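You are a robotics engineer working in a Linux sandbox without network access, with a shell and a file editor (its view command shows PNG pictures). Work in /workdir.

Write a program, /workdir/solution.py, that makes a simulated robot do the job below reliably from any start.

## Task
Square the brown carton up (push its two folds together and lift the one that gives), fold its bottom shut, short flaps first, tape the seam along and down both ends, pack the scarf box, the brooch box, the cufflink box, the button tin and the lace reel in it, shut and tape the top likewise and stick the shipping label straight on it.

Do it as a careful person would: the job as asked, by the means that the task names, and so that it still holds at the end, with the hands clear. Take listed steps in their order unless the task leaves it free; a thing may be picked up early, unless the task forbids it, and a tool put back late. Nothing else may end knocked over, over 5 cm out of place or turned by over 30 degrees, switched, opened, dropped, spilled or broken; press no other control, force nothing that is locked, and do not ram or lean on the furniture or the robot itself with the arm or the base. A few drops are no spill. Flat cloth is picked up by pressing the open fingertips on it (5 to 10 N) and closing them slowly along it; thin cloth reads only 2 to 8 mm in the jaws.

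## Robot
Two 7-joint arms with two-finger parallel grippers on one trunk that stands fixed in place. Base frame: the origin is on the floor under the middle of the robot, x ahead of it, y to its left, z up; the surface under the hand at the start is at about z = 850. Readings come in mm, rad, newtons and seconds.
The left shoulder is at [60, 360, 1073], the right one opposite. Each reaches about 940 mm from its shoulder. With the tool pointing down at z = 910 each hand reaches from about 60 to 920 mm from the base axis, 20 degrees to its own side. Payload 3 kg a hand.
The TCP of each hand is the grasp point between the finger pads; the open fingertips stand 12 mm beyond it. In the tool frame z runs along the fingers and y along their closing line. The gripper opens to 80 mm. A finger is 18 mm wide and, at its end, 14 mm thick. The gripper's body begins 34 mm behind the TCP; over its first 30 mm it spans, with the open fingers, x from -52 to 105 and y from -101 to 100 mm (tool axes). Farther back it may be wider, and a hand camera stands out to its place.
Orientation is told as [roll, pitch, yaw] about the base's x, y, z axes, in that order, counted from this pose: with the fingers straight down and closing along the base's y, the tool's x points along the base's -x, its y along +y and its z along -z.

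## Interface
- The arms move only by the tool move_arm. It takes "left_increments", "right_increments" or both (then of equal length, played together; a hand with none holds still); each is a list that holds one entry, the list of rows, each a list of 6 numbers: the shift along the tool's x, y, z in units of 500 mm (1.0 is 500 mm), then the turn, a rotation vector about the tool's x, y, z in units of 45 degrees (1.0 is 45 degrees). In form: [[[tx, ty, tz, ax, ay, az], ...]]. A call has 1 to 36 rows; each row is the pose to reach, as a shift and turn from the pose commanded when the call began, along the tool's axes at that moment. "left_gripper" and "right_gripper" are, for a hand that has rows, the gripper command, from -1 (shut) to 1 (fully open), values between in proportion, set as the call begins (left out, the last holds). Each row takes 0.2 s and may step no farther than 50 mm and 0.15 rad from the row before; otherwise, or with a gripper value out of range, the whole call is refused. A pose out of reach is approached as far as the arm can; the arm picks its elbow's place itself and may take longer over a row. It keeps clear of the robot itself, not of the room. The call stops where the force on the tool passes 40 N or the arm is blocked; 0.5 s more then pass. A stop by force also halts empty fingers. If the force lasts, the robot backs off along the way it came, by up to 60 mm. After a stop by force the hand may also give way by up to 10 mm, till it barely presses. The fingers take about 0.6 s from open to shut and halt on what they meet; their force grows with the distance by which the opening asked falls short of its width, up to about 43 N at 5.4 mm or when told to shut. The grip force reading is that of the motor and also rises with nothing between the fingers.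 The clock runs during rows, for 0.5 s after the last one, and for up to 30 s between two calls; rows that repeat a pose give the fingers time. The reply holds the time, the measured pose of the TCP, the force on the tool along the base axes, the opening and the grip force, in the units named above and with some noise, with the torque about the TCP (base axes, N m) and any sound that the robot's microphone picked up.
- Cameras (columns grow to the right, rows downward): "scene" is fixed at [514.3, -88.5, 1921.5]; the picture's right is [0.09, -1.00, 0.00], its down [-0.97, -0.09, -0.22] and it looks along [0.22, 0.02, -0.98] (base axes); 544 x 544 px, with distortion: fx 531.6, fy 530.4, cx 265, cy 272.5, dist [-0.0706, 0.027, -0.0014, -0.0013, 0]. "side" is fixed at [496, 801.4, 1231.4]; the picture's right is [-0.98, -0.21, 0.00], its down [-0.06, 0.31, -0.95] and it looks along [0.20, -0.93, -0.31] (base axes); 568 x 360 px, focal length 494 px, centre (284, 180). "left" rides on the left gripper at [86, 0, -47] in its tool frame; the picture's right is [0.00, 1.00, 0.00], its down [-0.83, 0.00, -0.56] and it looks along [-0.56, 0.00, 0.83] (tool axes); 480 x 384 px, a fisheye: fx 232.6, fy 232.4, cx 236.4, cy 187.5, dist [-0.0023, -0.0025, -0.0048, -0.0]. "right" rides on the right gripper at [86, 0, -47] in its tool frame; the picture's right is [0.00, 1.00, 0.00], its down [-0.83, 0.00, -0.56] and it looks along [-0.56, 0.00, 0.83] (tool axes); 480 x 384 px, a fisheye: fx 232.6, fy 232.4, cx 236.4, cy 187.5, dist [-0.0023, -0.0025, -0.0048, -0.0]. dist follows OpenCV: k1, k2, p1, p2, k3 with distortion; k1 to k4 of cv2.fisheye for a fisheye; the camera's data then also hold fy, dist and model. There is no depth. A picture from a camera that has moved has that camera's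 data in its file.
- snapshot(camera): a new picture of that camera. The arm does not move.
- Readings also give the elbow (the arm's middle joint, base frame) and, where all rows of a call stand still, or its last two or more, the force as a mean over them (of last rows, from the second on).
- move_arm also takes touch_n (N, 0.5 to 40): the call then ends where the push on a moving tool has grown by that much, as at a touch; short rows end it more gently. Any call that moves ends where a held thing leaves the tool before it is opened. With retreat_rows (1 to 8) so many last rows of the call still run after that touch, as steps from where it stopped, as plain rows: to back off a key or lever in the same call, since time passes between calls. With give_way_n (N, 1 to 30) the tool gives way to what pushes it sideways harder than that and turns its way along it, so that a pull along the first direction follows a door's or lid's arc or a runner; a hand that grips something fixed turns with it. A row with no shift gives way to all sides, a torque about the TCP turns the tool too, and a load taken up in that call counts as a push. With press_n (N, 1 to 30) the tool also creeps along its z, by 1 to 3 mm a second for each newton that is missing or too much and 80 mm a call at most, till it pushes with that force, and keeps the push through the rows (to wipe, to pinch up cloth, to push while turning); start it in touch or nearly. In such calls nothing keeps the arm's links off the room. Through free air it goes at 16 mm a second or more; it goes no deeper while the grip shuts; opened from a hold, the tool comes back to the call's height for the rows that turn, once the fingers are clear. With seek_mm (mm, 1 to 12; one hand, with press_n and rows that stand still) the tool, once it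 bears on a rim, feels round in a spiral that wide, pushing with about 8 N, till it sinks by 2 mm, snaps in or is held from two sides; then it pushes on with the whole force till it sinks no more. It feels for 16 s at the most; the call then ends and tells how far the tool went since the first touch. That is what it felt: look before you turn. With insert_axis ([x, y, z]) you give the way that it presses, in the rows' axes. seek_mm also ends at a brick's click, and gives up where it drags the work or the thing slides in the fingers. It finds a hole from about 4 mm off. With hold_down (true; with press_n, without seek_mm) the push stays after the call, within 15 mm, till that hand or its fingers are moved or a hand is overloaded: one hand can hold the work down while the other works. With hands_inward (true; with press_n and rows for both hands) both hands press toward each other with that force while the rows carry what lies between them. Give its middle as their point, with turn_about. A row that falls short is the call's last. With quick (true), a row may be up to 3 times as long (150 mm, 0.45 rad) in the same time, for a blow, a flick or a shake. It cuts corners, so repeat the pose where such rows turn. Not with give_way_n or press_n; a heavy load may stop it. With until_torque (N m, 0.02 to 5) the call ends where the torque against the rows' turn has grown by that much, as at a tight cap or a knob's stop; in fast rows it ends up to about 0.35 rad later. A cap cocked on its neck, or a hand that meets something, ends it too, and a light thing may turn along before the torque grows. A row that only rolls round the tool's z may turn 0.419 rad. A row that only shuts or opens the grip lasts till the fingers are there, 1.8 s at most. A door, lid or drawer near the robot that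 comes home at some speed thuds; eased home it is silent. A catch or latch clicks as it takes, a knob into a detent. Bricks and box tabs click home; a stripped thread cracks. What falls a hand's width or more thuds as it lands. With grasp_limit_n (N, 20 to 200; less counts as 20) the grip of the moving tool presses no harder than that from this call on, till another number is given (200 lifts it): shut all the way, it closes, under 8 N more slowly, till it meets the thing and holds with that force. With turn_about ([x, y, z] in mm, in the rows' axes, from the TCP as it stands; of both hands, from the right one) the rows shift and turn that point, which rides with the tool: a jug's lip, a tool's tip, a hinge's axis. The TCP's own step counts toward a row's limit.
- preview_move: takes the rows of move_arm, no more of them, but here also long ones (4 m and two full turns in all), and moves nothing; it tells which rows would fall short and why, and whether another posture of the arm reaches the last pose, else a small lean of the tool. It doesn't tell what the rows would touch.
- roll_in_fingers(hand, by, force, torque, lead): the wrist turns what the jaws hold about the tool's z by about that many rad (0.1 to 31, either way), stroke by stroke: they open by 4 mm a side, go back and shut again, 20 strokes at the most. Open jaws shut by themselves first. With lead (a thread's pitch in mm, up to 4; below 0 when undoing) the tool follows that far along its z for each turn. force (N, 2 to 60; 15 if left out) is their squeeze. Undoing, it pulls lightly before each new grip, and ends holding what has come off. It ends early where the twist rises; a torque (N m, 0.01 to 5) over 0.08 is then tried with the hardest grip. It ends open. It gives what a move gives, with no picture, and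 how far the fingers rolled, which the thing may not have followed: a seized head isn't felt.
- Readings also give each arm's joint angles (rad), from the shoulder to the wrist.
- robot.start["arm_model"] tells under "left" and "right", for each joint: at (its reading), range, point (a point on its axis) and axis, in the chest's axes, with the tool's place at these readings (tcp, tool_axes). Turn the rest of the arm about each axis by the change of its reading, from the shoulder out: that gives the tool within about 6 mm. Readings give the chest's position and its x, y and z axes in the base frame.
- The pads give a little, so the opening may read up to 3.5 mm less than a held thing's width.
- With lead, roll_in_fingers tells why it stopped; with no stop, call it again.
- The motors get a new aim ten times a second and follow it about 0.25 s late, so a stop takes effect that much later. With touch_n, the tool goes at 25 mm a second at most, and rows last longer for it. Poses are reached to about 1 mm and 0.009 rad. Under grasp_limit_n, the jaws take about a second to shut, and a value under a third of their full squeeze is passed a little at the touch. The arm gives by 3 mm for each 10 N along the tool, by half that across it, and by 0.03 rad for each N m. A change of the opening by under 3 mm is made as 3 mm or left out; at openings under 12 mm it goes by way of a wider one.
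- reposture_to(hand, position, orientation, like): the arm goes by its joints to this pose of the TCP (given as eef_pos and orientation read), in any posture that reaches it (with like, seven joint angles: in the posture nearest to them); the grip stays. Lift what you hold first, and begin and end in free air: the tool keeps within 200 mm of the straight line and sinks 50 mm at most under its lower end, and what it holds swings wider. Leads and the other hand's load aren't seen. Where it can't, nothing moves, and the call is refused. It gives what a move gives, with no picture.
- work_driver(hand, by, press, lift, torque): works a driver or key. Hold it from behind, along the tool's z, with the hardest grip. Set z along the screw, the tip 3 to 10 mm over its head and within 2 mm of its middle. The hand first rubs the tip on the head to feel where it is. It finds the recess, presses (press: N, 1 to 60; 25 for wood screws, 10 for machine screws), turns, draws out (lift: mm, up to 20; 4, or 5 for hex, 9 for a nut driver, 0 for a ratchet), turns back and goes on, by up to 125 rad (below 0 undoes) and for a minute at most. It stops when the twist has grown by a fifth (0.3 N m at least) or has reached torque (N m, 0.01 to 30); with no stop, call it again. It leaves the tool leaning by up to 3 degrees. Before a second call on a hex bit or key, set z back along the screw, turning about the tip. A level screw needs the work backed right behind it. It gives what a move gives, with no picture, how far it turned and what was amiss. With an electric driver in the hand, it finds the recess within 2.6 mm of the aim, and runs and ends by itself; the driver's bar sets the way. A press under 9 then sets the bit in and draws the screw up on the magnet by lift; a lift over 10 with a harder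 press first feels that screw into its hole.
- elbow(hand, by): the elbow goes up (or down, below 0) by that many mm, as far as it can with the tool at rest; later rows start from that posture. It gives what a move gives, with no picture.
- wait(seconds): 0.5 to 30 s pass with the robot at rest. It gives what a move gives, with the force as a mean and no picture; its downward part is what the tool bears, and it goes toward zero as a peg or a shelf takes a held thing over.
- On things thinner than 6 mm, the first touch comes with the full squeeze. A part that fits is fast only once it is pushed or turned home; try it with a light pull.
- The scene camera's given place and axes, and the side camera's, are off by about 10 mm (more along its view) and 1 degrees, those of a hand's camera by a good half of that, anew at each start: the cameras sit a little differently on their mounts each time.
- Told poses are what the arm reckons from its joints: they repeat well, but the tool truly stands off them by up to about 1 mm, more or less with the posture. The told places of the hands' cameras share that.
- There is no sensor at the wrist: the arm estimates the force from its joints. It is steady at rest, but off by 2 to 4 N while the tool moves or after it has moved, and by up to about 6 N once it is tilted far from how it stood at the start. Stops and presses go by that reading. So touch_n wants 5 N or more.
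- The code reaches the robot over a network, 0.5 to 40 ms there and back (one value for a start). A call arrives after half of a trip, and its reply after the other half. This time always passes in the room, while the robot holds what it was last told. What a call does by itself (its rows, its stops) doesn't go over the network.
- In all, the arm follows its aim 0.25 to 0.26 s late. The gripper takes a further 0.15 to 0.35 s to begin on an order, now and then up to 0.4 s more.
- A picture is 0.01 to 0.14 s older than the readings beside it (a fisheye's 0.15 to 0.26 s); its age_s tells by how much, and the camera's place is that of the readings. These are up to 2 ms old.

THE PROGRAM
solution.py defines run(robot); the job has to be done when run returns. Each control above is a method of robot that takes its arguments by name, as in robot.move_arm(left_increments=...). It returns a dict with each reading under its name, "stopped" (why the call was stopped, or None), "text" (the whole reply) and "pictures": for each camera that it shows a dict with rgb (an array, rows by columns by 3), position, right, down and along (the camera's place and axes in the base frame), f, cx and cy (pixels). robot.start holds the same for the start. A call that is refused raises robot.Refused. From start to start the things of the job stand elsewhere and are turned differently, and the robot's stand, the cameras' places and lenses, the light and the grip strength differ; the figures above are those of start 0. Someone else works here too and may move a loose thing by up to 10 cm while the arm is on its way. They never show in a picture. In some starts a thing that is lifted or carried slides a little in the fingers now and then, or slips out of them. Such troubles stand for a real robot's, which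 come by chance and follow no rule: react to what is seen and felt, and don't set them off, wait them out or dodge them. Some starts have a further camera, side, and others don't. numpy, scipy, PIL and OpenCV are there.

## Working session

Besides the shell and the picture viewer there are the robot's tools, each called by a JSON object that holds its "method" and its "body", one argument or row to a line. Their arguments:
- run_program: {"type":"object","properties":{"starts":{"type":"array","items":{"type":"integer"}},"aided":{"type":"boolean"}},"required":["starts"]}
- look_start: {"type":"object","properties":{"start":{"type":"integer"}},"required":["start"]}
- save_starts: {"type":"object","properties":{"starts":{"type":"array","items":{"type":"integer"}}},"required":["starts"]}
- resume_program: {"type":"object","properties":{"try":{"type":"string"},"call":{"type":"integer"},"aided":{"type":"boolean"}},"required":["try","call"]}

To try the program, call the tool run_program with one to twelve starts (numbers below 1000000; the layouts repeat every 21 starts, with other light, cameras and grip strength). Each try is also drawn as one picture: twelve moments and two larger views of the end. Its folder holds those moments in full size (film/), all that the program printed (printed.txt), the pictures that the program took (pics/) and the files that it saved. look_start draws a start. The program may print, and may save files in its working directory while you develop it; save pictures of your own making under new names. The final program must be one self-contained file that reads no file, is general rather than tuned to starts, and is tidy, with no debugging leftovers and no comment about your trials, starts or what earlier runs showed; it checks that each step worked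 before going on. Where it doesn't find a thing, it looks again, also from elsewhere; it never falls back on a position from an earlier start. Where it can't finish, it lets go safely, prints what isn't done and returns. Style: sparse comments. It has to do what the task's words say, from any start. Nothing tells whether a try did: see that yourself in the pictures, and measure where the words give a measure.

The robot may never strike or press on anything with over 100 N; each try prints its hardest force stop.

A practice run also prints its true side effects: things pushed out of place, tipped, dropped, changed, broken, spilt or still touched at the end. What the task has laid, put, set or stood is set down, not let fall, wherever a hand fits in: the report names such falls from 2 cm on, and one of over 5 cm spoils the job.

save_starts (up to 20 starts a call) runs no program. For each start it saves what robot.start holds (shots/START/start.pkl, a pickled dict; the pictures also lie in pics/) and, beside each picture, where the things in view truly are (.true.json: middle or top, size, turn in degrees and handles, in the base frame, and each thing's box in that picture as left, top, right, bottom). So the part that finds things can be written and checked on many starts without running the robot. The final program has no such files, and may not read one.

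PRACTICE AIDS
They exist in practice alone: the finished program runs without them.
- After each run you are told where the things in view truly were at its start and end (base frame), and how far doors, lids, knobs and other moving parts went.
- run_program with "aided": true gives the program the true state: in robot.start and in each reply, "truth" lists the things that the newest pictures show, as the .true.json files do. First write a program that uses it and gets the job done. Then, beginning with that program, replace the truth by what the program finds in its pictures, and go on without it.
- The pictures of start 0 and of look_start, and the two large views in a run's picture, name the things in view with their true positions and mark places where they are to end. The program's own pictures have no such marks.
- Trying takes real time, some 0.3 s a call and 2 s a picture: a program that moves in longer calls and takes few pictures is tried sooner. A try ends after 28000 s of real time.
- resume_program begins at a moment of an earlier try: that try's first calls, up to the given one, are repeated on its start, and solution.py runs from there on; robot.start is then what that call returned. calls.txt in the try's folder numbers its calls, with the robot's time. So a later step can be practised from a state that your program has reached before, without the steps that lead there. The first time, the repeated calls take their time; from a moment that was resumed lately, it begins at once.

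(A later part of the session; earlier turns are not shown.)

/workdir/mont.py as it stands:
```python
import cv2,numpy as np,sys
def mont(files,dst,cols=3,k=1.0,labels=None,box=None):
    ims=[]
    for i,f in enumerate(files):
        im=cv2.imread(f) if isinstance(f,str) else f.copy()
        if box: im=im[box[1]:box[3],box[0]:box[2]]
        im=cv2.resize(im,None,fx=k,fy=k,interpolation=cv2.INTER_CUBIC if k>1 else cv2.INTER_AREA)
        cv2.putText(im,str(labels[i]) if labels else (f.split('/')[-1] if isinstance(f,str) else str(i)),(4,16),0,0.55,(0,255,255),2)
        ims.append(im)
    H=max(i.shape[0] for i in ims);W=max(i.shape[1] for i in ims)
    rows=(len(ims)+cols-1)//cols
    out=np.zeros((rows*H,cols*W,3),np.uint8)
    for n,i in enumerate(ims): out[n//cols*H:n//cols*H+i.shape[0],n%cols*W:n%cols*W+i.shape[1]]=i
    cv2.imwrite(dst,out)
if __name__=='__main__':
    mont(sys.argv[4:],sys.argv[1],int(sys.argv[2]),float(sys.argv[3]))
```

```bash
cd /workdir && cat src/m_steps.py && cat src/n_tape.py
```

```text
# The carton, in mm. Its creases lie at the inner faces of the card.
LONG, SHORT, CARD, FLAP = 220.0, 150.0, 3.5, 75.0
WALL, SUNK = 101.4, 4.1
RIM_UP, RIM_DOWN = CARD + WALL, FLAP + WALL
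TIP = vec(0, 0, 12)


def sin(deg):
    return math.sin(math.radians(deg))


def cos(deg):
    return math.cos(math.radians(deg))


def leaning(point, out, tilt, camera=1, corner=TIP):
    """A hand leaning towards `out`, its camera on that side (1) or opposite (-1), `corner` at the point."""
    R = aim(-Z * cos(tilt) - out * sin(tilt), camera * (out * cos(tilt) - Z * sin(tilt)))
    return pose(point - R @ corner, R)


def slide_flat(A, now, goal):
    hand = pose(vec(100, 0, 22), aim(-Z, -Y))
    A.go("right", shifted(now @ hand, 40 * Z), grip=80)
    A.go("right", shifted(now @ hand, 12 * Z))
    A.go("right", shifted(now @ hand, -10 * Z), step=4, touch_n=6)
    hand[2, 3] += A.at("right")[2, 3] - (now @ hand)[2, 3] - 3
    A.go("right", [now @ hand, goal @ hand], step=8, turn=0.03, hold=1)
    A.go("right", shifted(goal @ hand, 60 * Z))


def square_up(A, F):
    o, u = F[:3, 3], F[:3, 0]

    def left(s, h):
        return leaning(o + s * u + h * Z, -u, 7, 1, vec(-9, 0, 12))

    def right(s, h, tilt=20):
        return leaning(o + s * u + h * Z, u, tilt, -1, vec(9, 0, 12))

    A.move(left(-122, 70), right(272, 70), grips={"left": 0, "right": 0})
    A.move(left(-118, 3.3), right(268, 8.2), step=10, hold=1)
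    A.move(left(-106, 3.3), right(248, 8.2), step=2, hold=2)
    tell(A, "in")
    A.go("right", [right(98 + 150 * cos(a) + a / 5, 3 + 150 * sin(a)) for a in (6, 12, 20)], step=3)
    tell(A, "20"); tt(A)
    angles = (30, 45, 60, 75, 90, 106)
    lefts = [left(-110 - max(0, 36 - 59 * cos(a) / sin(a)), 12 if a > 70 else 4) for a in angles]
    rights = [right(110 + 146 * cos(a), CARD + 146 * sin(a), min(40, a)) for a in angles]
    A.move(lefts, rights, step=6, turn=0.06, hold=4)
    tell(A, "top"); tt(A)
    A.move(lefts[:1:-1], rights[:1:-1], step=8)
    A.move([left(-115, 12), left(-135, 40), left(-150, 200)], [right(215, 140, 40), right(250, 170, 40), right(280, 240)], step=15)


def stand_up(A, F, shear, B):
    """Takes the lying tube by its upper bottom flap and stands it with that flap on the left."""
    u, v = F[:3, 0], F[:3, 1]
    hinge = apply(F, vec(SHORT * cos(shear), -WALL / 2, 1.5 * CARD + SHORT * sin(shear)))
    T = pose(hinge - 60 * v, aim(v, -u))
    A.go("left", shifted(A.cmd["left"], vec(-120, 0, 100)), grip=76)
    A.reposture("left", shifted(T, 220 * Z - 70 * v), like=[1.6, 0.7, -0.7, 1.9, -1.8, 0.9, 1.1])
    tell(A, "reposture", ["left"]); say(A)
    A.go("left", [shifted(T, -70 * v), T], step=25, hold=1)
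    A.grip("left", 0)
    tell(A, "grip", ["left"]); tt(A); say(A)
    end = B @ pose(vec(0, (SHORT + CARD) / 2, RIM_DOWN + 60), DOWN)
    yaw = math.degrees(rotvec(end[:3, :3] @ (rot(-u, 90) @ T[:3, :3]).T)[2])
    way = [shifted(T, 60 * Z), shifted(T, 120 * Z)]
    for t in np.linspace(0, 1, 9)[1:]:
        R = rot(Z, yaw * t**1.5) @ rot(-u, 90 * min(1, 1.3 * t)) @ T[:3, :3]
        p = T[:3, 3] + t * (end - T)[:3, 3]
        way.append(pose(vec(p[0], p[1], B[2, 3] + np.interp(t, (0, 0.25, 0.7, 1), (270, 330, 310, 265))), R))
    A.go("left", way + [shifted(end, 15 * Z)], step=25, turn=0.11)
    tell(A, "turned", ["left"]); tt(A); say(A)
    A.go("left", end, step=6, hold=1)
    tell(A, "down", ["left"]); tt(A)


def on_flap(B, rim, out, angle, radius, along=0.0):
    """Point and normal on the outside of the flap on the side `out` (carton axes), folded inwards by the angle."""
    hinge = out * vec(LONG, SHORT, 0) / 2 + (rim - SUNK * abs(out[0])) * Z + along * np.cross(Z, out)
    normal = out * cos(angle) + Z * sin(angle)
    return apply(B, hinge + radius * (Z * cos(angle) - out * sin(angle)) + CARD * normal), B[:3, :3] @ normal


def pushing(B, rim, out, angle, radius, R, along=0.0):
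    """Fingertips with axes R rolling on a flap without slip; the jaws are shut if they close across the crease."""
    across = B[:3, :3] @ out @ R
    k = int(abs(across[1]) > abs(across[0]))
    corner = -(9, 14)[k] * np.sign(on_flap(B, rim, out, angle, 0)[1] @ R[:, k])
    point = on_flap(B, rim, out, angle, radius - corner * np.sign(across[k]), along)[0]
    return pose(point - R @ (TIP + corner * np.eye(3)[k]), R)


def flap_grip(B, rim, side, x, angle, shear=90.0, radius=60.0, pitch=0.0):
    hinge = vec(x, SHORT / 2, rim) + (side < 0) * vec(-SHORT * cos(shear), -SHORT * sin(shear), 0)
    return B @ turned(pose(hinge + vec(0, side * CARD / 2, radius), rot(Y, -pitch) @ DOWN), hinge, X, side * angle)


def splay(A, B, rim, xs):
    def both(angle, radius=60.0):
        return [flap_grip(B, rim, side, x, angle, radius=radius) for side, x in zip((1, -1), xs)]

    A.move(*zip(*[both(a) for a in (-30, -45, -58, -68)]), turn=0.08, hold=3)
    tell(A, "splayed"); tt(A)
    A.move(*zip(*[both(a) for a in (-52, -36)]), turn=0.08)
    A.move(*both(-36), grips={"left": 40, "right": 40}, hold=3)
    A.move(*both(-36, 120), step=15)
    tell(A, "let go"); tt(A)


def release(A, hand, B, rim, x):
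    side = 1 if hand == "left" else -1
    A.go(hand, [flap_grip(B, rim, side, x, a) for a in (-45, -36)], turn=0.08)
    A.grip(hand, 40)
    A.go(hand, flap_grip(B, rim, side, x - 25, -36, radius=105), step=15)


def take_flaps(A, B, rim, xs, shear=90.0):
    grips = [flap_grip(B, rim, side, x, 0, shear) for side, x in zip((1, -1), xs)]
    for hand, side, T in zip(HANDS, (1, -1), grips):
        A.ready(hand, pose(vec(*(T[:2, 3] + side * 70 * B[:2, 1] - 30 * B[:2, 0]), 1170), T[:3, :3]))
    A.move(*[shifted(T, 45 * Z) for T in grips], grips={"left": 60, "right": 76})
    A.move(*grips, step=15, hold=1)
    A.move(*grips, grips={"left": 0, "right": 0}, hold=3)
    tell(A, "both"); tt(A); say(A)


def set_square(A, B, goal):
    x = -45
    A.grip("left", 50)
    A.go("left", shifted(A.cmd["left"], 50 * Z))
    take_flaps(A, B, RIM_DOWN, (0, x), 54)
    plan = [(-15, 54), (-30, 54)] + [(-30, a) for a in (65, 80, 95, 110, 125, 138)]
    A.move(*zip(*[(flap_grip(B, RIM_DOWN, 1, 0, f), flap_grip(B, RIM_DOWN, -1, x, f, a)) for f, a in plan]), step=12, turn=0.08, hold=3)
    tell(A, "sheared"); tt(A)
    A.go("right", [flap_grip(B, RIM_DOWN, -1, x, -30, a) for a in (125, 110, 100, 90)], step=12)
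    tell(A, "square"); tt(A)
    frames = [shifted(B, 6 * Z), shifted(blend(B, goal, 0.5), 6 * Z), shifted(goal, 6 * Z), goal]
    A.move(*[[flap_grip(T, RIM_DOWN, side, x, -30) for T in frames] for side, x in ((1, 0), (-1, x))], step=15, turn=0.08)
    tell(A, "turned"); tt(A)
    splay(A, goal, RIM_DOWN, (0, x))


def sideways(B, pitch, lean=0.0):
    """Axes of the right hand with its jaws along the seam and its camera to the right."""
    return B[:3, :3] @ rot(X, -lean) @ aim(vec(sin(pitch), 0, -cos(pitch)), -Y)


def sink(A, hand, goal, way):
    """Lowers the hand to the goal. A flap that catches on the rim is worked in by drawing it along `way`."""
    drawn, stuck = 0.0, 0
    for _ in range(30):
        height = A.at(hand)[2, 3] - goal[2, 3]
        if height < 2.5:
            return drawn
        caught = A.at(hand)[2, 3] - A.cmd[hand][2, 3] > 3.5
        drawn += 4 * caught * (1 if stuck < 4 or stuck > 11 else -1)
        A.go(hand, shifted(goal, drawn * way + max(0, height - 6) * Z), step=4)
        stuck += caught and A.at(hand)[2, 3] - goal[2, 3] > height - 0.8
        tell(A, f"sink {drawn} {height:.1f}", [hand]); tt(A)
    raise Failed("a short flap catches on the rim")


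def fold_short(A, B, rim, out):
    pitch, radius, first, along = (28, 52, -15, 0) if out[0] > 0 else (42, 54, -25, 18)

    def push(angle, lift=0):
        return shifted(pushing(B, rim, out, angle, radius, sideways(B, pitch), along), lift * Z)

    start = push(first, B[2, 3] + rim + 100 - push(first)[2, 3])
    A.go("right", [shifted(A.cmd["right"], (start - A.cmd["right"])[2, 3] * Z), shifted(start, -40 * B[:3, 1]), start], grip=0)
    tell(A, "above"); say(A)
    A.go("right", push(first), step=15)
    A.go("right", [push(a) for a in (0, 15, 30, 45, 60, 75)], step=5); tell(A, 75); tt(A)
    radius -= sink(A, "right", push(96), B[:3, :3] @ out)
    A.go("right", [push(105), push(118)], step=4, hold=1); tell(A, 118); tt(A)
    A.go("right", [push(90), push(65), push(50, 20)], step=8)
    tell(A, "off"); tt(A)


def corner(B, rim, angle, back=0.0):
    return flap_grip(B, rim, 1, -102 - back, angle, pitch=50)


def fold_flaps(A, B, rim):
    ahead, side = B[:3, 0], B[:3, 1]

    def top(x, y, z):
        return apply(B, vec(x, y, rim + z))

    def press(z, pitch=0):
        return pose(top(5, -58, z + 12), sideways(B, pitch, 7))

    def push(angle, lift=0):
        return shifted(pushing(B, rim, -Y, angle, 55, sideways(B, 0, -45), 40), lift * Z)

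    def astride(angle, lift=0):
        point = on_flap(B, rim, Y, angle, 52, 85)[0] - 23 * side + lift * Z
        return leaning(point, -ahead, 45, corner=vec(9, 0, 12))

    A.go("left", [flap_grip(B, rim, 1, 0, a) for a in (-45, -22)], turn=0.08)
    fold_short(A, B, rim, -X)
    A.go("right", [shifted(A.cmd["right"], 40 * Z), pose(top(20, -110, 110), sideways(B, 20))])
    A.grip("left", 40)
    A.go("left", [flap_grip(B, rim, 1, -96, -18, pitch=25), corner(B, rim, -18)], step=15)
    A.grip("left", 0); tell(A, "corner"); say(A); tt(A)
    A.go("left", corner(B, rim, -2), turn=0.08)
    fold_short(A, B, rim, X)
    A.go("right", [press(75, 15), press(55)], grip=80)
    A.go("right", press(16), step=5); tell(A, "touch"); tt(A)
    sink(A, "right", press(-5), ahead)
    A.go("left", corner(B, rim, 20), turn=0.08); tell(A, 20); tt(A)
    A.go("left", corner(B, rim, 42), turn=0.08); tell(A, 42); tt(A); say(A)
    A.go("right", [press(80), pose(top(30, -150, 100), sideways(B, 0, -15)), push(-58, 40)], step=25)
    tell(A, "out"); tt(A)
    A.go("right", push(-58), step=20)
    for a in (-30, 0, 25, 50, 75, 93):
        A.go("right", push(a), step=6, hold=1); tell(A, a); tt(A)
    see(A, "side")
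    A.go("left", corner(B, rim, 18), turn=0.08)
    A.grip("left", 46)
    A.go("left", astride(14), step=10); tell(A, "astride"); tt(A)
    for a in (30, 50, 75, 94):
        A.go("left", astride(a), step=6, hold=1); tell(A, a); tt(A)
    A.go("right", [push(93, 20), shifted(push(93, 110), -100 * side)], step=20); tell(A, "held"); tt(A)


# The tape gun's frame lies at its middle, x from the handle to the roller, z along the roll's axis.
HANDLE = pose(vec(-48, -16, -1), DOWN)
ROLLER = vec(139.5, -47, 0)
END = LONG / 2 + CARD


def take_gun(A, G):
    aside = shifted(G, vec(-20, 70, 0))
    A.ready("right", pose(vec(*(G @ HANDLE)[:2, 3] - (40, -30), 1160), (G @ HANDLE)[:3, :3]))
    A.go("right", shifted(G @ HANDLE, 70 * Z), grip=45)
    A.go("right", shifted(G @ HANDLE, 23 * Z), step=15, hold=1)
    A.grip("right", 0)
    A.go("right", shifted(aside @ HANDLE, 25 * Z), step=10, hold=1)
    A.grip("right", 45)
    A.go("right", aside @ HANDLE, step=5, hold=1)
    A.grip("right", 0); chk(A, "gripped", ["right"]); gun_truth(A)
    A.go("right", shifted(aside @ HANDLE, 30 * Z), step=8)
    return aside


def put_gun(A, G):
    aside = shifted(G, vec(-20, 70, 0))
    here, over = A.cmd["right"], shifted(aside @ HANDLE, 120 * Z)
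    A.go("right", [shifted(blend(here, over, 0.5), vec(0, -40, 70)), over, shifted(aside @ HANDLE, 15 * Z)], step=30, turn=0.11)
    A.go("right", aside @ HANDLE, step=4, hold=1); chk(A, "down", ["right"]); gun_truth(A)
    A.grip("right", 45)
    A.go("right", shifted(aside @ HANDLE, 23 * Z), step=8, hold=1)
    A.grip("right", 0)
    A.go("right", shifted(G @ HANDLE, 25 * Z), step=10, hold=1)
    A.grip("right", 45)
    A.go("right", shifted(G @ HANDLE, 120 * Z), step=20); chk(A, "back", ["right"]); gun_truth(A)


def rolling(B, x, z, slope):
    """The hand that holds the roller at x, z of the carton, the gun's handle raised by the slope."""
    R = np.column_stack([X * cos(slope) - Z * sin(slope), X * sin(slope) + Z * cos(slope), -Y])
    return B @ pose(vec(x, 0, z) - R @ ROLLER, R) @ HANDLE


def roller_at(A, B):
    return apply(inv(B) @ A.at("right") @ inv(HANDLE), ROLLER)


def tape_seam(A, B, top):
    ahead, side = B[:3, 0], B[:3, 1]

    def aside(z):
        return leaning(apply(B, vec(-10, 64, top + z)), side, 38, corner=vec(9, 0, 12))

    A.go("left", shifted(A.cmd["left"], -3.5 * Z), step=4)
    A.go("right", rolling(B, END + 30, top - 54, 85), step=15); rl(A, B, top, "free")
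    A.go("right", rolling(B, END + 5, top - 54, 85), step=4, hold=1); rl(A, B, top, "wall")
    wall = roller_at(A, B)[0] - 8.5
    A.go("right", rolling(B, wall, top - 54, 85), step=4); rl(A, B, top, "wall")
    A.go("right", rolling(B, wall, top - 30, 85), step=4); rl(A, B, top, "up")
    A.go("right", rolling(B, wall, top - 3, 82), step=4); rl(A, B, top, "up")
    A.go("right", [rolling(B, wall - 1, top + 5, 78), rolling(B, wall - 7, top + 8.5, 74)], step=3); rl(A, B, top, "edge")
    A.go("right", rolling(B, 25, top + 8.5, 65), step=7); rl(A, B, top, "mid")
    here = A.cmd["left"]
    A.go("left", [shifted(here, 20 * Z - 20 * ahead), shifted(blend(here, aside(20), 0.4), 40 * side - 35 * ahead + 18 * Z),
                  shifted(aside(25), 20 * side), aside(20)], step=15, grip=80)
    A.go("left", aside(-7), step=5); rl(A, B, top, "aside")
    A.go("right", [rolling(B, -40, top + 8, 55), rolling(B, 8 - END, top + 7, 40)], step=7); rl(A, B, top, "end")
    A.go("right", [rolling(B, -END - 8, top + 8, 33), rolling(B, -END - 14, top, 26), rolling(B, -END - 13, top - 8, 20)], step=4); rl(A, B, top, "edge")
    A.go("right", rolling(B, -END - 6, top - 8, 20), step=3, hold=1); rl(A, B, top, "wall")
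    wall = roller_at(A, B)[0] + 8
    A.go("right", [rolling(B, wall, top - 8, 20), rolling(B, wall, top - 30, 20)], step=4); rl(A, B, top, "down")
    A.go("right", rolling(B, wall, top - 54, 20), step=4, hold=1); rl(A, B, top, "down")
    A.go("right", [rolling(B, wall - 20, top - 56, 20), rolling(B, wall - 110, top - 20, 35)], step=10); rl(A, B, top, "off")
    A.go("right", [rolling(B, -END - 90, top + 30, 45), shifted(rolling(B, -END - 60, top + 60, 60), -200 * side)], step=25)
    A.go("left", aside(60), step=15)


def pinch(P, clear):
    """Both hands with their fingertips at the long walls, on the y axis of the frame P."""
    return [P @ pose(out * (SHORT / 2 + CARD + clear) - 9 * X - R @ vec(9, 0, 12), R)
            for out in (Y, -Y) for R in [aim(-out * cos(15) + X * sin(15), -X)]]


def quarter_turn(A, first, last, corners):
    """Rolls the pinched carton by 90 degrees, its corners (in the pinch frame) clear of the table."""
    A.move(*pinch(first, -5), step=4, hold=1); chk(A, "pinch")
    way = []
    for t in np.linspace(0, 1, 11):
        P = blend(first, last, t)
        way.append(shifted(P, (apply(first, corners)[:, 2].min() + 15 - apply(P, corners)[:, 2].min()) * Z))
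    A.move(*zip(*[pinch(P, -5) for P in way]), step=15, turn=0.1); chk(A, "turned")
    A.move(*pinch(last, -5), step=5, hold=1); chk(A, "down"); say(A)
    A.move(*pinch(last, 15), step=7)


def turn_over(A, B, goal):
    tall = RIM_DOWN + CARD
    corners = np.array([(x, 0, z) for x in (-END, END) for z in (-tall / 2, tall / 2)])
    stands = [B @ pose(tall / 2 * Z), goal @ pose(END * Z, rot(Y, 90)), goal @ pose(tall / 2 * Z, rot(Y, 180))]
    holds = [pose(vec(-30, 0, 60)), pose(vec(-45, 0, 10), rot(Y, -90))]
    first = stands[0] @ holds[0]
    over = pinch(shifted(first, 90 * Z), 50)
    for hand, T in zip(HANDS, over):
        A.ready(hand, shifted(T, vec(-40, 0, 1170 - T[2, 3])))
    A.move(*zip(over, pinch(first, 15)), step=25, grips={"left": 20, "right": 20}); chk(A, "near"); say(A)
    for i, hold in enumerate(holds):
        if i:
            A.move(*zip(*[pinch(blend(stands[1] @ holds[0], stands[1] @ hold, t), 15) for t in (0.25, 0.5, 0.75, 1)]), turn=0.12)
        quarter_turn(A, stands[i] @ hold, stands[i + 1] @ hold, apply(inv(hold), corners))
    A.move(*pinch(shifted(stands[2] @ holds[1], 170 * Z), 70), step=25); chk(A, "off")
```

```bash
cd /workdir && cat src/b_kin.py src/c_cam.py src/dbg.py; cat dry.py; cat exp/e23.py; cat exp/e16.py; cat exp/e17.py; cat exp/e8.py
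```

```text
class Chain:
    """Kinematics of one arm in the base frame."""

    def __init__(self, start, hand):
        model = start["arm_model"][hand]
        chest = pose(start["chest position"], np.array(start["chest axes"]).T)
        self.zero = np.array(model["at"])
        self.low, self.high = np.array(model["range"]).T
        self.low[3] = max(self.low[3], 0.47)
        self.points = apply(chest, model["point"])
        self.axes = np.array([chest[:3, :3] @ unit(a) for a in model["axis"]])
        axes = Rotation.from_matrix(np.array(model["tool_axes"]).T).as_matrix()
        self.tool = chest @ pose(model["tcp"], axes)

    def forward(self, q):
        T, points, axes = np.eye(4), [], []
        for p, a, angle in zip(self.points, self.axes, q - self.zero):
            points.append(apply(T, p))
            axes.append(T[:3, :3] @ a)
            R = cv2.Rodrigues(a * angle)[0]
            T = T @ pose(p - R @ p, R)
        return T @ self.tool, np.array(points), np.array(axes)

    def solve(self, goal, q, margin=0.05, rounds=60, held=()):
        """Joint angles near q for a pose, and how far (mm) they miss it."""
        q = np.array(q, float)
        low, high = self.low + margin, self.high - margin
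        for _ in range(rounds):
            T, points, axes = self.forward(q)
            error = np.r_[goal[:3, 3] - T[:3, 3], 300 * cv2.Rodrigues(goal[:3, :3] @ T[:3, :3].T)[0].ravel()]
            miss = np.linalg.norm(error)
            if miss < 0.3:
                break
            J = np.vstack([np.cross(axes, T[:3, 3] - points).T, 300 * axes.T])
            J[:, list(held)] = 0
            for _ in range(2):
                dq = J.T @ np.linalg.solve(J @ J.T + 100 * np.eye(6), error)
                J[:, ((q <= low) & (dq < 0)) | ((q >= high) & (dq > 0))] = 0
            q = np.clip(q + dq * min(1, 0.3 / (np.abs(dq).max() + 1e-9)), low, high)
        return q, miss

    def elbow_out(self, goal):
        tries = [self.solve(goal, (0, 0.3, 0.3, 1.8, 0, 1.2, roll), held=[0]) for roll in (-0.8, -2.8, 1.2)]
        return min(tries, key=lambda t: round(t[1] / 5))[0]


def camera_axes(pic):
    return Rotation.from_matrix(np.column_stack([pic["right"], pic["down"], pic["along"]])).as_matrix()


def project(pic, pts):
    """Pixels of base-frame points."""
    c = (np.asarray(pts, float) - pic["position"]) @ camera_axes(pic)
    x, y, z = c[..., 0], c[..., 1], c[..., 2]
    k = pic.get("dist", np.zeros(5))
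    if pic.get("model") == "fisheye":
        r = np.hypot(x, y) + 1e-9
        t = np.minimum(np.arctan2(r, z), 1.45)
        s = t * (1 + k[0] * t**2 + k[1] * t**4 + k[2] * t**6 + k[3] * t**8) / r
        u, v = x * s, y * s
    else:
        z = np.maximum(z, 1)
        x, y = np.clip(x / z, -1.2, 1.2), np.clip(y / z, -1.2, 1.2)
        r = x * x + y * y
        s = 1 + k[0] * r + k[1] * r**2 + k[4] * r**3
        u = x * s + 2 * k[2] * x * y + k[3] * (r + 2 * x * x)
        v = y * s + k[2] * (r + 2 * y * y) + 2 * k[3] * x * y
    return np.stack([pic["cx"] + pic["f"] * u, pic["cy"] + pic.get("fy", pic["f"]) * v], -1)


def rays(pic, px):
    """Unit base-frame directions through pixels."""
    px = np.asarray(px, float)
    K = np.array([[pic["f"], 0, pic["cx"]], [0, pic.get("fy", pic["f"]), pic["cy"]], [0, 0, 1]])
    k = np.asarray(pic.get("dist", np.zeros(5)), float)
    undo = cv2.fisheye.undistortPoints if pic.get("model") == "fisheye" else cv2.undistortPoints
    n = undo(px.reshape(-1, 1, 2), K, k).reshape(-1, 2)
    d = np.column_stack([n, np.ones(len(n))]) @ camera_axes(pic).T
    return (d / np.linalg.norm(d, axis=1, keepdims=True)).reshape(*px.shape[:-1], 3)


def on_level(pic, px, z):
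    d = rays(pic, px)
    return pic["position"] + d * ((z - pic["position"][2]) / d[..., 2:])


def sample(pic, pts, image=None):
    px = project(pic, pts).astype(np.float32)
    return cv2.remap(pic["rgb"] if image is None else image, px[..., 0], px[..., 1], cv2.INTER_LINEAR)


def plan_view(pic, T, xs, ys, image=None):
    """The picture laid onto the plane z = 0 of the frame T; rows follow ys, columns xs."""
    gx, gy = np.meshgrid(xs, ys)
    return sample(pic, apply(T, np.stack([gx, gy, 0 * gx], -1)), image)


import pickle, time
np.set_printoptions(precision=1, suppress=True, linewidth=200)
_n = [0]
_log = open("log.txt", "w", buffering=1)
_print = print


def print(*a):
    _print(*a, file=_log)


def cam_pose(target, dist, az, el, roll=0):
    d = vec(math.cos(math.radians(el))*math.cos(math.radians(az)), math.cos(math.radians(el))*math.sin(math.radians(az)), -math.sin(math.radians(el)))
    c = target - d*dist
    h = vec(math.cos(math.radians(az)), math.sin(math.radians(az)), 0)
    side = rot(d, roll) @ np.cross(Z, h)
    z = rot(side, 34.1) @ d
    R = aim(z, rot(side, 90) @ z)
    return pose(c - R @ vec(86, 0, -47), R)


def keep(A, camera, name=None):
    r = A.robot.snapshot(camera=camera)
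    pic = r["pictures"][camera]
    _n[0] += 1
    name = f"p{_n[0]:02d}_{name or camera}"
    A.truth = r.get("truth")
    pickle.dump({"pic": pic, "truth": r.get("truth"), "state": {k: v for k, v in A.last.items() if k != "pictures"}}, open(name + ".pkl", "wb"))
    cv2.imwrite(name + ".png", pic["rgb"][:, :, ::-1])
    return pic


def truth(A):
    return {t["name"].replace("brown carton", "c").replace("bottom", "b").replace("top", "t").replace(" flap", ""): t for t in (A.last.get("truth") or [])}


def tell(A, tag="", hands=HANDS):
    s = f"[{tag}] t={A.last['clock']:.1f}" + (f" STOP={A.last['stopped'][11:70]}" if A.last['stopped'] else "")
    for h in hands:
        d = A.at(h)[:3, 3] - A.cmd[h][:3, 3]
        s += f" | {h[0]} {A.at(h)[:3, 3].round().astype(int)} e{np.linalg.norm(d):.1f}/{gap(A.at(h), A.cmd[h])[1]:.2f} F{A.force(h)} w{A.width(h):.1f}"
    for line in A.last["text"].split("\n"):
        if not line.startswith(("stops so far", "clock", "left_", "right_", "chest", "right joints", "left joints", "stopped")): s += " // " + line
    print(s)


def say(A):
    print(A.joints("left"), A.joints("right"))


def gun_truth(A):
    for t in A.last.get("truth") or []:
        if "tape" in t["name"]: print("    ", t["name"], *[t.get(k) for k in ("centre", "yaw", "tilt", "foot_top_z", "handles")])


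def true_front(A):
    """Front wall frame (u, v, w) and shear angle."""
    T = truth(A)
    W = [v["now"] if "back" not in k else 180 - v["now"] for k, v in T.items() if k.endswith("wall") and "now" in v]
    a = W[0] if W else 90.0
    e = vec(math.cos(math.radians(a)), 0, math.sin(math.radians(a))); n = vec(e[2], 0, -e[0]); h = vec(0, 0, 1.75)
    M, P = [], []
    def add(k, f, m):
        if k in T and f in T[k]: M.append(m); P.append(T[k][f])
    add("c", "centre", vec(0, 0, 0)); add("c inside", "top", vec(0, -44, 76.75))
    add("c right wall", "pivot", 110*X + h); add("c back wall", "pivot", 110*X + h + 150*e); add("c left wall", "pivot", -110*X + h + 150*e)
    for s, k in ((1, "t"), (-1, "b")):
        add("c front " + k, "pivot", s*50.7*Y); add("c back " + k, "pivot", s*50.7*Y + 2*h + 150*e)
        add("c right " + k, "pivot", s*46.6*Y + 110*X + h + 75*e + 1.75*n); add("c left " + k, "pivot", s*46.6*Y - 110*X + h + 75*e - 1.75*n)
    if len(M) < 3: return None, a
    M, P = np.array(M), np.array(P, float)
    R = Rotation.align_vectors(P - P.mean(0), M - M.mean(0))[0].as_matrix()
    return pose(P.mean(0) - R @ M.mean(0), R), a


def true_box(A):
    F, a = true_front(A)
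    if F is None: return None
    return pose(apply(F, vec(75*math.cos(math.radians(a)), 0, 1.75 + 75*math.sin(math.radians(a)))), F[:3, :3] @ np.column_stack([X, -Z, Y]))


def tt(A, tag=""):
    T = truth(A); B = true_box(A)
    s = f"      {tag} wall={true_front(A)[1]:.0f}"
    for e in "bt":
        s += f" {e}[" + " ".join(f"{n[0].upper()}{T[f'c {n} {e}']['now']:.0f}" if f"c {n} {e}" in T else "-" for n in ("left", "right", "front", "back")) + "]"
    if B is not None: s += f" at {B[:3,3]} yaw {math.degrees(math.atan2(B[1,0],B[0,0])):.1f} v{(B[:3,2]*100).round().astype(int)}"
    print(s)


def see(A, cam="scene"):
    keep(A, cam); A.last = A.robot.wait(seconds=0.5); tt(A, "see")


def box(A):
    T = true_box(A)
    yaw = wrap(math.degrees(math.atan2(T[1, 0], T[0, 0])), 180)
    return pose(vec(*T[:2, 3], 850), rot(Z, yaw))


def flat(A):
    F0 = true_front(A)[0]
    return pose(vec(*F0[:2, 3], 850), rot(Z, math.degrees(math.atan2(F0[1, 0], F0[0, 0]))))


def run(robot):
    if "arm_model" not in robot.start:
        robot.start["arm_model"] = MODEL
    A = Arms(robot)
    try:
        main(A)
    except (Failed, robot.Refused) as e:
        import traceback
        print("FAILED", [f"{f.name}:{f.lineno}" for f in traceback.extract_tb(e.__traceback__)][1:-1], str(e)[:400])
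        tell(A, "fail"); print(A.joints("left"), A.joints("right"))
        see(A)


def chk(A, tag, hands=HANDS):
    tell(A, tag, hands); tt(A)
    if A.last["stopped"]: raise Failed("stop")


def rl(A, B, top, tag):
    p = roller_at(A, B) - vec(0, 0, top)
    b = true_box(A)
    b = np.zeros((4, 4)) if b is None else inv(B) @ b
    print(tag, "roller", p, "F", A.force("right") @ B[:3, :3], "L", A.force("left") @ B[:3, :3], "box", b[:3, 3], [l for l in A.last["text"].split("\n") if "heard" in l or "leant" in l])
    if A.last["stopped"]: raise Failed("stop")
"""exec after dev.py: a kinematics-only robot."""
import traceback
def hand_boxes(w):
    return [((-20,20),(-100,100),(-100,-34)),((-52,-30),(-17,17),(-82,-42)),((76,110),(-17,17),(-80,-45)),((-42,42),(-42,42),(-230,-105)),
            ((-9,9),(w/2,w/2+14),(-34,12)),((-9,9),(-w/2-14,-w/2),(-34,12))]
def box_pts(b):
    g=[np.linspace(lo,hi,max(2,int((hi-lo)/12)+1)) for lo,hi in b]
    return np.stack(np.meshgrid(*g),-1).reshape(-1,3)
def box_dist(b,P):
    b=np.array(b,float); d=np.maximum(b[:,0]-P,P-b[:,1])
    return (np.linalg.norm(np.maximum(d,0),axis=1)+np.minimum(d.max(1),0)).min()
PARTS=["bar","black","cam","wrist","f1","f2"]
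def hands_gap(Tl,wl,Tr,wr):
    M=inv(Tl)@Tr
    if np.linalg.norm(M[:3,3])>330: return (99,"")
    return min((box_dist(a,apply(M,box_pts(b))),PARTS[i]+"/"+PARTS[j]) for i,a in enumerate(hand_boxes(wl)) for j,b in enumerate(hand_boxes(wr)))
class Fake:
    class Refused(Exception): pass
    near = 22
    def __init__(s, q=None):
        s.q = {h: np.array(S0[h+"_joint angles"]) if not q else np.array(q[i], float) for i, h in enumerate(HANDS)}
        s.T = {h: CH[h].forward(s.q[h])[0] for h in HANDS}
        s.w = {h: 80.0 for h in HANDS}; s.clock = 0; s.calls = 0
        s.start = dict(S0); s.start.update(s.reply())
    def reply(s):
        r = {"clock": s.clock, "stopped": None, "text": ""}
        for h in HANDS:
            r[h+"_eef_pos"] = s.T[h][:3,3].tolist(); r[h+"_orientation"] = Rotation.from_matrix(s.T[h][:3,:3] @ DOWN).as_euler("xyz").tolist()
            r[h+"_force"] = [0,0,0]; r[h+"_torque"] = [0,0,0]; r[h+"_grip_width"] = s.w[h]; r[h+"_joint angles"] = s.q[h].tolist()
        return r
    def where(s):
        return [f"{f.name}:{f.lineno}:{f.line[:60]}" for f in traceback.extract_stack() if f.filename.endswith('.py') and 'a_base' not in f.filename and 'dry' not in f.filename][-1]
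    def move_arm(s, **k):
        s.calls += 1
        path = {h: [s.T[h]] for h in HANDS}; qs = {h: [s.q[h]] for h in HANDS}
        for h in HANDS:
            if h+"_increments" not in k: continue
            T0 = s.T[h]; worst = 0; q4 = 9; lim = (9, 0)
            rows = k[h+"_increments"][0]
            for r in rows:
                s.T[h] = T0 @ pose(np.array(r[:3])*500, Rotation.from_rotvec(np.array(r[3:])*math.pi/4).as_matrix())
                path[h].append(s.T[h])
                s.q[h], e = CH[h].solve(s.T[h], s.q[h], margin=0.02); worst = max(worst, e); q4 = min(q4, s.q[h][3]); qs[h].append(s.q[h])
                m = np.minimum(s.q[h]-CH[h].low, CH[h].high-s.q[h]); m[3] = 9; lim = min(lim, (m.min(), m.argmin()+1))
            if h+"_gripper" in k: s.w[h] = max(3.4, 40*(k[h+"_gripper"]+1))
            if worst > 2 or q4 < 0.62 or lim[0] < 0.06: print(f"  !! {h} miss {worst:.0f} q4 {q4:.2f} j{lim[1]} {lim[0]:.2f}", s.T[h][:3,3].round(), s.q[h].round(1), s.where())
        n = len(rows)
        g = min(hands_gap(path["left"][min(i, len(path["left"])-1)], s.w["left"], path["right"][min(i, len(path["right"])-1)], s.w["right"]) for i in range(n, 0, -2))
        if g[0] < s.near: print(f"  ~~ hands {g[0]:.0f} {g[1]}", s.where())
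        if s.near > 0:
            from types import SimpleNamespace as NS
            g = min((*arms_gap(NS(q={h: qs[h][min(i, len(qs[h])-1)] for h in HANDS}, T={h: path[h][min(i, len(qs[h])-1)] for h in HANDS}, w=s.w, gun=s.gun)), i, n) for i in range(n, 0, -3))
            if g[0] < s.near: print(f"  ~~ arms {g[0]:.0f} {g[1]} row {g[2]}/{g[3]}", s.where())
        s.clock += 0.2*len(rows)+0.5
        return s.reply()
    def reposture_to(s, hand, position, orientation, like=None):
        s.T[hand] = pose(position, Rotation.from_euler("xyz", orientation).as_matrix() @ DOWN)
        s.q[hand], e = CH[hand].solve(s.T[hand], like if like is not None else s.q[hand], rounds=200)
        if e > 2: print("  !! reposture", hand, round(e), s.where())
        s.clock += 3
        return s.reply()
    def wait(s, seconds): s.clock += seconds; return s.reply()
def tell(*a, **k): pass
tt = see = keep = gun_truth = chk = rl = tell
def say(*a): pass
def arm_balls(h, q):
    T, P, Ax = CH[h].forward(q); z = T[:3, 2]; out = []
    def cap(a, b, r, name): out.extend((a + (b - a) * t, r, name) for t in np.linspace(0, 1, max(2, int(np.linalg.norm(b - a) / 30) + 1)))
    w = P[5]; fore = unit(Ax[4] * np.sign(np.dot(Ax[4], w - P[3])))
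    cap(P[1], P[3], 65, "upper"); cap(P[3] - 60 * Ax[3], P[3] + 60 * Ax[3], 65, "elbow"); cap(w - 380 * fore, w - 200 * fore, 58, "fore")
    s = PADDLE * Ax[5]
    cap(w - 200 * fore + 65 * s, w + 90 * s, 38, "paddle"); cap(w, w + 75 * s, 55, "j6")
    cap(w, T[:3, 3] - 210 * z, 48, "link6"); cap(T[:3, 3] - 250 * z, T[:3, 3] - 140 * z, 48, "j7")
    return out
def hand_cloud(T, w, gun):
    P = np.vstack([box_pts(b) for b in hand_boxes(w)])
    if gun:
        G = np.vstack([box_pts(b) for b in (((-153, -33), (-27, -5), (-17, 17)), ((-19, 91), (-47, 62), (-29, 29)), ((91, 154), (-59, 10), (-29, 29)))])
        P = np.vstack([P, apply(inv(pose(vec(-48, -16, -1), DOWN)), G)])
    return apply(T, P)
def arms_gap(s):
    balls = {h: arm_balls(h, s.q[h]) for h in HANDS}; best = (99, "")
    for h, o in (HANDS, HANDS[::-1]):
        cloud = hand_cloud(s.T[o], s.w[o], o == "right" and s.gun)
        C = np.array([b[0] for b in balls[o]]); Rr = np.array([b[1] for b in balls[o]])
        for c, r, n in balls[h]:
            best = min(best, (np.linalg.norm(cloud - c, axis=1).min() - r, f"{h} {n}/hand"))
            d = np.linalg.norm(C - c, axis=1) - r - Rr
            best = min(best, (d.min(), f"{h} {n}/{balls[o][d.argmin()][2]}"))
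    if s.gun:
        M = inv(s.T["left"]); cloud = apply(M, hand_cloud(s.T["right"], 22, True))
        best = min(best, *[(box_dist(b, cloud), "left " + n + "/gun") for b, n in zip(hand_boxes(s.w["left"]), PARTS)])
    return best
PADDLE = -1; Fake.gun = False

def use(f): exec(compile(open(f).read(), f, 'exec'), globals())
def cam_pose(target, dist, az, el, roll=0):
    d = vec(cos(el)*cos(az), cos(el)*sin(az), -sin(el)); c = target - d*dist; h = vec(cos(az), sin(az), 0)
    side = rot(d, roll) @ np.cross(Z, h); z = rot(side, 34.1) @ d; R = aim(z, rot(side, 90) @ z)
    return pose(c - R @ vec(86, 0, -47), R)


def main(A):
    B, goal = pose(vec(705.5, -39.6, 850), rot(Z, -15)), pose(vec(700, -40, 850), rot(Z, -20))
    turn_over(A, B, goal); see(A)


def main(A):
    B, rim = pose(vec(700, -40, 850), rot(Z, -20)), RIM_DOWN
    ahead, side = B[:3, 0], B[:3, 1]
    def chk(tag, s=None):
        tell(A, tag); tt(A)
        if A.last["stopped"]: raise Failed("stop")

    def top(x, y, z):
        return apply(B, vec(x, y, rim + z))

    def press(z, pitch=0, x=-9):
        return pose(top(x, -58, z + 12), sideways(B, pitch, 7))

    def push(angle, lift=0):
        return shifted(pushing(B, rim, -Y, angle, 55, sideways(B, 0, -45), 40), lift * Z)

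    def astride(angle, lift=0):
        point = on_flap(B, rim, Y, angle, 52, 85)[0] - 23 * side + lift * Z
        return leaning(point, -ahead, 45, corner=vec(9, 0, 12))

    A.go("right", [press(75, 15), press(55)], grip=80)
    A.go("right", press(25), step=5); chk("25")
    A.go("right", press(12), step=5); chk("12")
    A.go("right", press(3), step=5); chk("3")
    A.go("right", press(-5), step=5); chk("-5")
    keep(A, "side")
    A.go("left", corner(B, rim, 20), turn=0.08); chk(20)
    A.go("left", corner(B, rim, 42), turn=0.08); chk(42)
    keep(A, "side")
    A.go("right", [press(80), pose(top(30, -150, 100), sideways(B, 0, -15)), push(-50, 40)], step=25)
    chk("out")
    A.go("right", push(-50), step=10); chk(-50)
    keep(A, "side")
    for a in (-30, 0, 25, 50, 75, 93):
        A.go("right", push(a), step=6, hold=1); chk(a)
    keep(A, "side")
    A.go("left", corner(B, rim, 18), turn=0.08)
    A.grip("left", 46)
    A.go("left", astride(14), step=10); chk("astride")
    for a in (30, 50, 75, 94):
        A.go("left", astride(a), step=6, hold=1); chk(a)
    A.go("right", [push(93, 20), shifted(push(93, 110), -100 * side)], step=20); chk("held")
    see(A)


HANDLE = pose(vec(-48, -16, -1), DOWN)
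ROLLER, ROLLER_R = vec(142, -47, 0), 12.0


def chk(A, tag, hands=HANDS):
    tell(A, tag, hands); tt(A)
    if A.last["stopped"]: raise Failed("stop")


def take_gun(A, G):
    aside = shifted(G, vec(-20, 70, 0))
    A.ready("right", pose(vec(*(G @ HANDLE)[:2, 3] - (40, -30), 1160), (G @ HANDLE)[:3, :3]))
    A.go("right", shifted(G @ HANDLE, 70 * Z), grip=45)
    A.go("right", shifted(G @ HANDLE, 23 * Z), step=15, hold=1)
    A.grip("right", 0)
    A.go("right", shifted(aside @ HANDLE, 25 * Z), step=10, hold=1)
    A.grip("right", 45)
    A.go("right", aside @ HANDLE, step=5, hold=1)
    A.grip("right", 0); chk(A, "gripped", ["right"]); gun_truth(A)
    A.go("right", shifted(aside @ HANDLE, 30 * Z), step=8)
    return aside


def rolling(B, x, z, slope):
    ex, ey = X * cos(slope) - Z * sin(slope), X * sin(slope) + Z * cos(slope)
    R = np.column_stack([ex, ey, -Y])
    return B @ pose(vec(x, 0, z) - R @ ROLLER, R) @ HANDLE


def main(A):
    see(A)
    B, top = box(A), RIM_DOWN + CARD
    end = LONG / 2 + CARD
    print(B)
    G = pose(vec(788, -426, 879), rot(Z, -3))
    take_gun(A, G)
    here = A.cmd["right"]
    over = rolling(B, end + 40, top + 40, 80)
    A.go("right", [shifted(here, vec(-60, 0, 200)), shifted(blend(here, over, 0.5), vec(-40, -60, 150)), shifted(over, vec(-30, -80, 0)), over], step=25, turn=0.1)
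    chk(A, "over"); say(A)
    A.go("right", rolling(B, end + 30, top - 50, 80), step=15); chk(A, "down"); say(A)
    keep(A, "right")
    A.go("right", rolling(B, end + 9, top - 50, 80), step=3, hold=2); chk(A, "wall"); gun_truth(A)
    keep(A, "right")
    A.go("right", rolling(B, end + 9, top - 20, 80), step=4, hold=2); chk(A, "up")
    A.go("right", [rolling(B, end + 9 * cos(a), top + 9 * sin(a), 80 - a / 9) for a in (0, 30, 60, 90)], step=4, hold=2); chk(A, "edge")
    keep(A, "right"); keep(A, "side")
    A.go("right", rolling(B, 60, top + 9, 65), step=6, hold=2); chk(A, "60")
    A.go("right", rolling(B, 20, top + 9, 65), step=6, hold=2); chk(A, "20")
    keep(A, "right"); keep(A, "side"); see(A)
    print([t["name"] for t in A.truth])


def main(A):
    see(A)
    edge = 585
    B = pose(vec(edge + 115, -40, 850), rot(Z, -20))
    B0 = pose(vec(edge + 115, -40, 850), rot(Z, 15))
    stand_up(A, flat(A), true_front(A)[1], B0); see(A)
    set_square(A, B0, B); see(A)
    fold_short(A, box(A), RIM_DOWN); see(A)
```

```bash
cd /workdir; cat t2.py; cat dev.py; ls runs | tail -5
```

```text
exec(open('dev.py').read()); exec(open('dry.py').read())
for c,top in (((702,-39),RIM_DOWN+CARD),((650,-60),RIM_UP+CARD)):
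    print(c,top)
    B=pose(vec(*c,850),rot(Z,-17))
    A=Arms(Fake([[1.6,0.4,-1.,2.1,0.7,0.,-0.2],[0,0.7,0.2,1.1,1.5,1,1.2]])); Fake.near=0
    A.go("left",leaning(apply(B,vec(-85,0,top)),-B[:3,0],45,corner=vec(9,0,12)),grip=46)
    A.go("right",rolling(B,END+40,top+40,80),grip=22)
    Fake.gun=True; Fake.near=20
    tape_seam(A,B,top); print(A.joints("right"))
    put_gun(A,pose(vec(788, -426, 879), rot(Z, -3))); Fake.gun=False
    say=lambda A:print(A.joints("left"),A.joints("right"),elbow("left",A.joints("left")),elbow("right",A.joints("right")))
    turn_over(A,B,B)
import glob,pickle,json,sys
for _f in sorted(glob.glob('/workdir/src/[a-z]_*.py')): exec(compile(open(_f).read(),_f,'exec'))
np.set_printoptions(precision=2, suppress=True, linewidth=200)
def start(i): return pickle.load(open(f'/workdir/shots/{i}/start.pkl','rb'))
def true(i):
    T={}
    for f in glob.glob(f'/workdir/shots/{i}/pics/*.true.json'):
        for t in json.load(open(f))['things']: T[t['name']]=t
    return T
S0=start(0)
CH={h:Chain(S0,h) for h in HANDS}
def load(f): return pickle.load(open(f,'rb'))
def iks(h,T,n=30,seed=0):
    rng=np.random.default_rng(seed);c=CH[h];out=[]
    for k in range(n):
        q0=c.zero if k==0 else rng.uniform(c.low,c.high)
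        q,e=c.solve(T,q0,rounds=100)
        if e<1: out.append(q)
    return out
def pk(f): return load(f)['pic']
def tri(obs):
    A=np.zeros((3,3));b=np.zeros(3);L=[]
    for pic,px in obs:
        d=rays(pic,np.array(px,float));M=np.eye(3)-np.outer(d,d);A+=M;b+=M@pic['position'];L.append((M,pic['position']))
    p=np.linalg.solve(A,b)
    return p,[round(float(np.linalg.norm(M@(p-c))),1) for M,c in L]
def gridded(pic,T,xs,ys,k=4,step=10):
    X_=np.arange(xs[0],xs[1],1/k);Y_=np.arange(ys[1],ys[0],-1/k)
    im=plan_view(pic,T,X_,Y_)[:,:,::-1].copy()
    ov=im.copy()
    for x in range(int(np.ceil(xs[0]/step)*step),xs[1],step):
        c=int((x-xs[0])*k);cv2.line(ov,(c,0),(c,im.shape[0]),(255,255,0),1)
    for y in range(int(np.ceil(ys[0]/step)*step),ys[1],step):
        c=int((ys[1]-y)*k);cv2.line(ov,(0,c),(im.shape[1],c),(255,255,0),1)
    im=cv2.addWeighted(im,.75,ov,.25,0)
    for x in range(int(np.ceil(xs[0]/step/2)*step*2),xs[1],step*2): cv2.putText(im,str(x),(int((x-xs[0])*k)-12,im.shape[0]-4),0,.4,(0,255,255),1)
    for y in range(int(np.ceil(ys[0]/step/2)*step*2),ys[1],step*2): cv2.putText(im,str(y),(0,int((ys[1]-y)*k)+4),0,.4,(0,255,255),1)
    return im
from mont import mont
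for _c in CH.values(): _c.low[3]=0.47
def track(h,path,q,margin=0.05):
    out=[];worst=0
    for T in path:
        q,e=CH[h].solve(T,q,margin);out.append(q);worst=max(worst,e)
    return np.array(out),worst
def dense(way,step=25,turn=0.15):
    out=[way[0]]
    for a,b in zip(way,way[1:]):
        d,t=gap(a,b);n=max(1,int(max(d/step,t/turn))+1);out+=[blend(a,b,(k+1)/n) for k in range(n)]
    return out
def elbow(h,q): return CH[h].forward(q)[1][3]
def families(h,way,n=40,zmin=1200):
    P=dense(way);res=[]
    for q in iks(h,P[0],n):
        Q,w=track(h,P,q)
        ez=min(elbow(h,x)[2] for x in Q[::4])
        if ez<zmin: continue
        m=np.minimum(Q-CH[h].low,CH[h].high-Q).min(0)
        res.append((w>1,-m.min(),w,Q[0],Q[-1],m.argmin()+1,elbow(h,Q[0])))
    res.sort(key=lambda r:r[:2])
    for r in res[:4]: print(h,'miss %.0f margin %.2f j%d'%(r[2],-r[1],r[5]),r[3],r[4],r[6].round())
def best(h,way,n=12,zmin=1050,q0=None):
    P=dense(way);res=[]
    for q in (iks(h,P[0],n) if q0 is None else [np.array(q0,float)]):
        Q,w=track(h,P,q)
        ez=min(elbow(h,x)[2] for x in Q[::4])
        if ez<zmin and q0 is None: continue
        m=np.minimum(Q-CH[h].low,CH[h].high-Q).min(0)
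        res.append((w>1,-m.min(),w,Q[0],Q[-1],m.argmin()+1,np.abs(np.diff(Q,axis=0)).max()))
    res.sort(key=lambda r:r[:2])
    if not res: return 'none'
    r=res[0];return 'miss %3.0f margin %.2f j%d maxdq %.2f '%(r[2],-r[1],r[5],r[6])+str(r[3].round(1))+str(r[4].round(1))
046_start2
047_start2
048_start2
049_start2
050_start2
```

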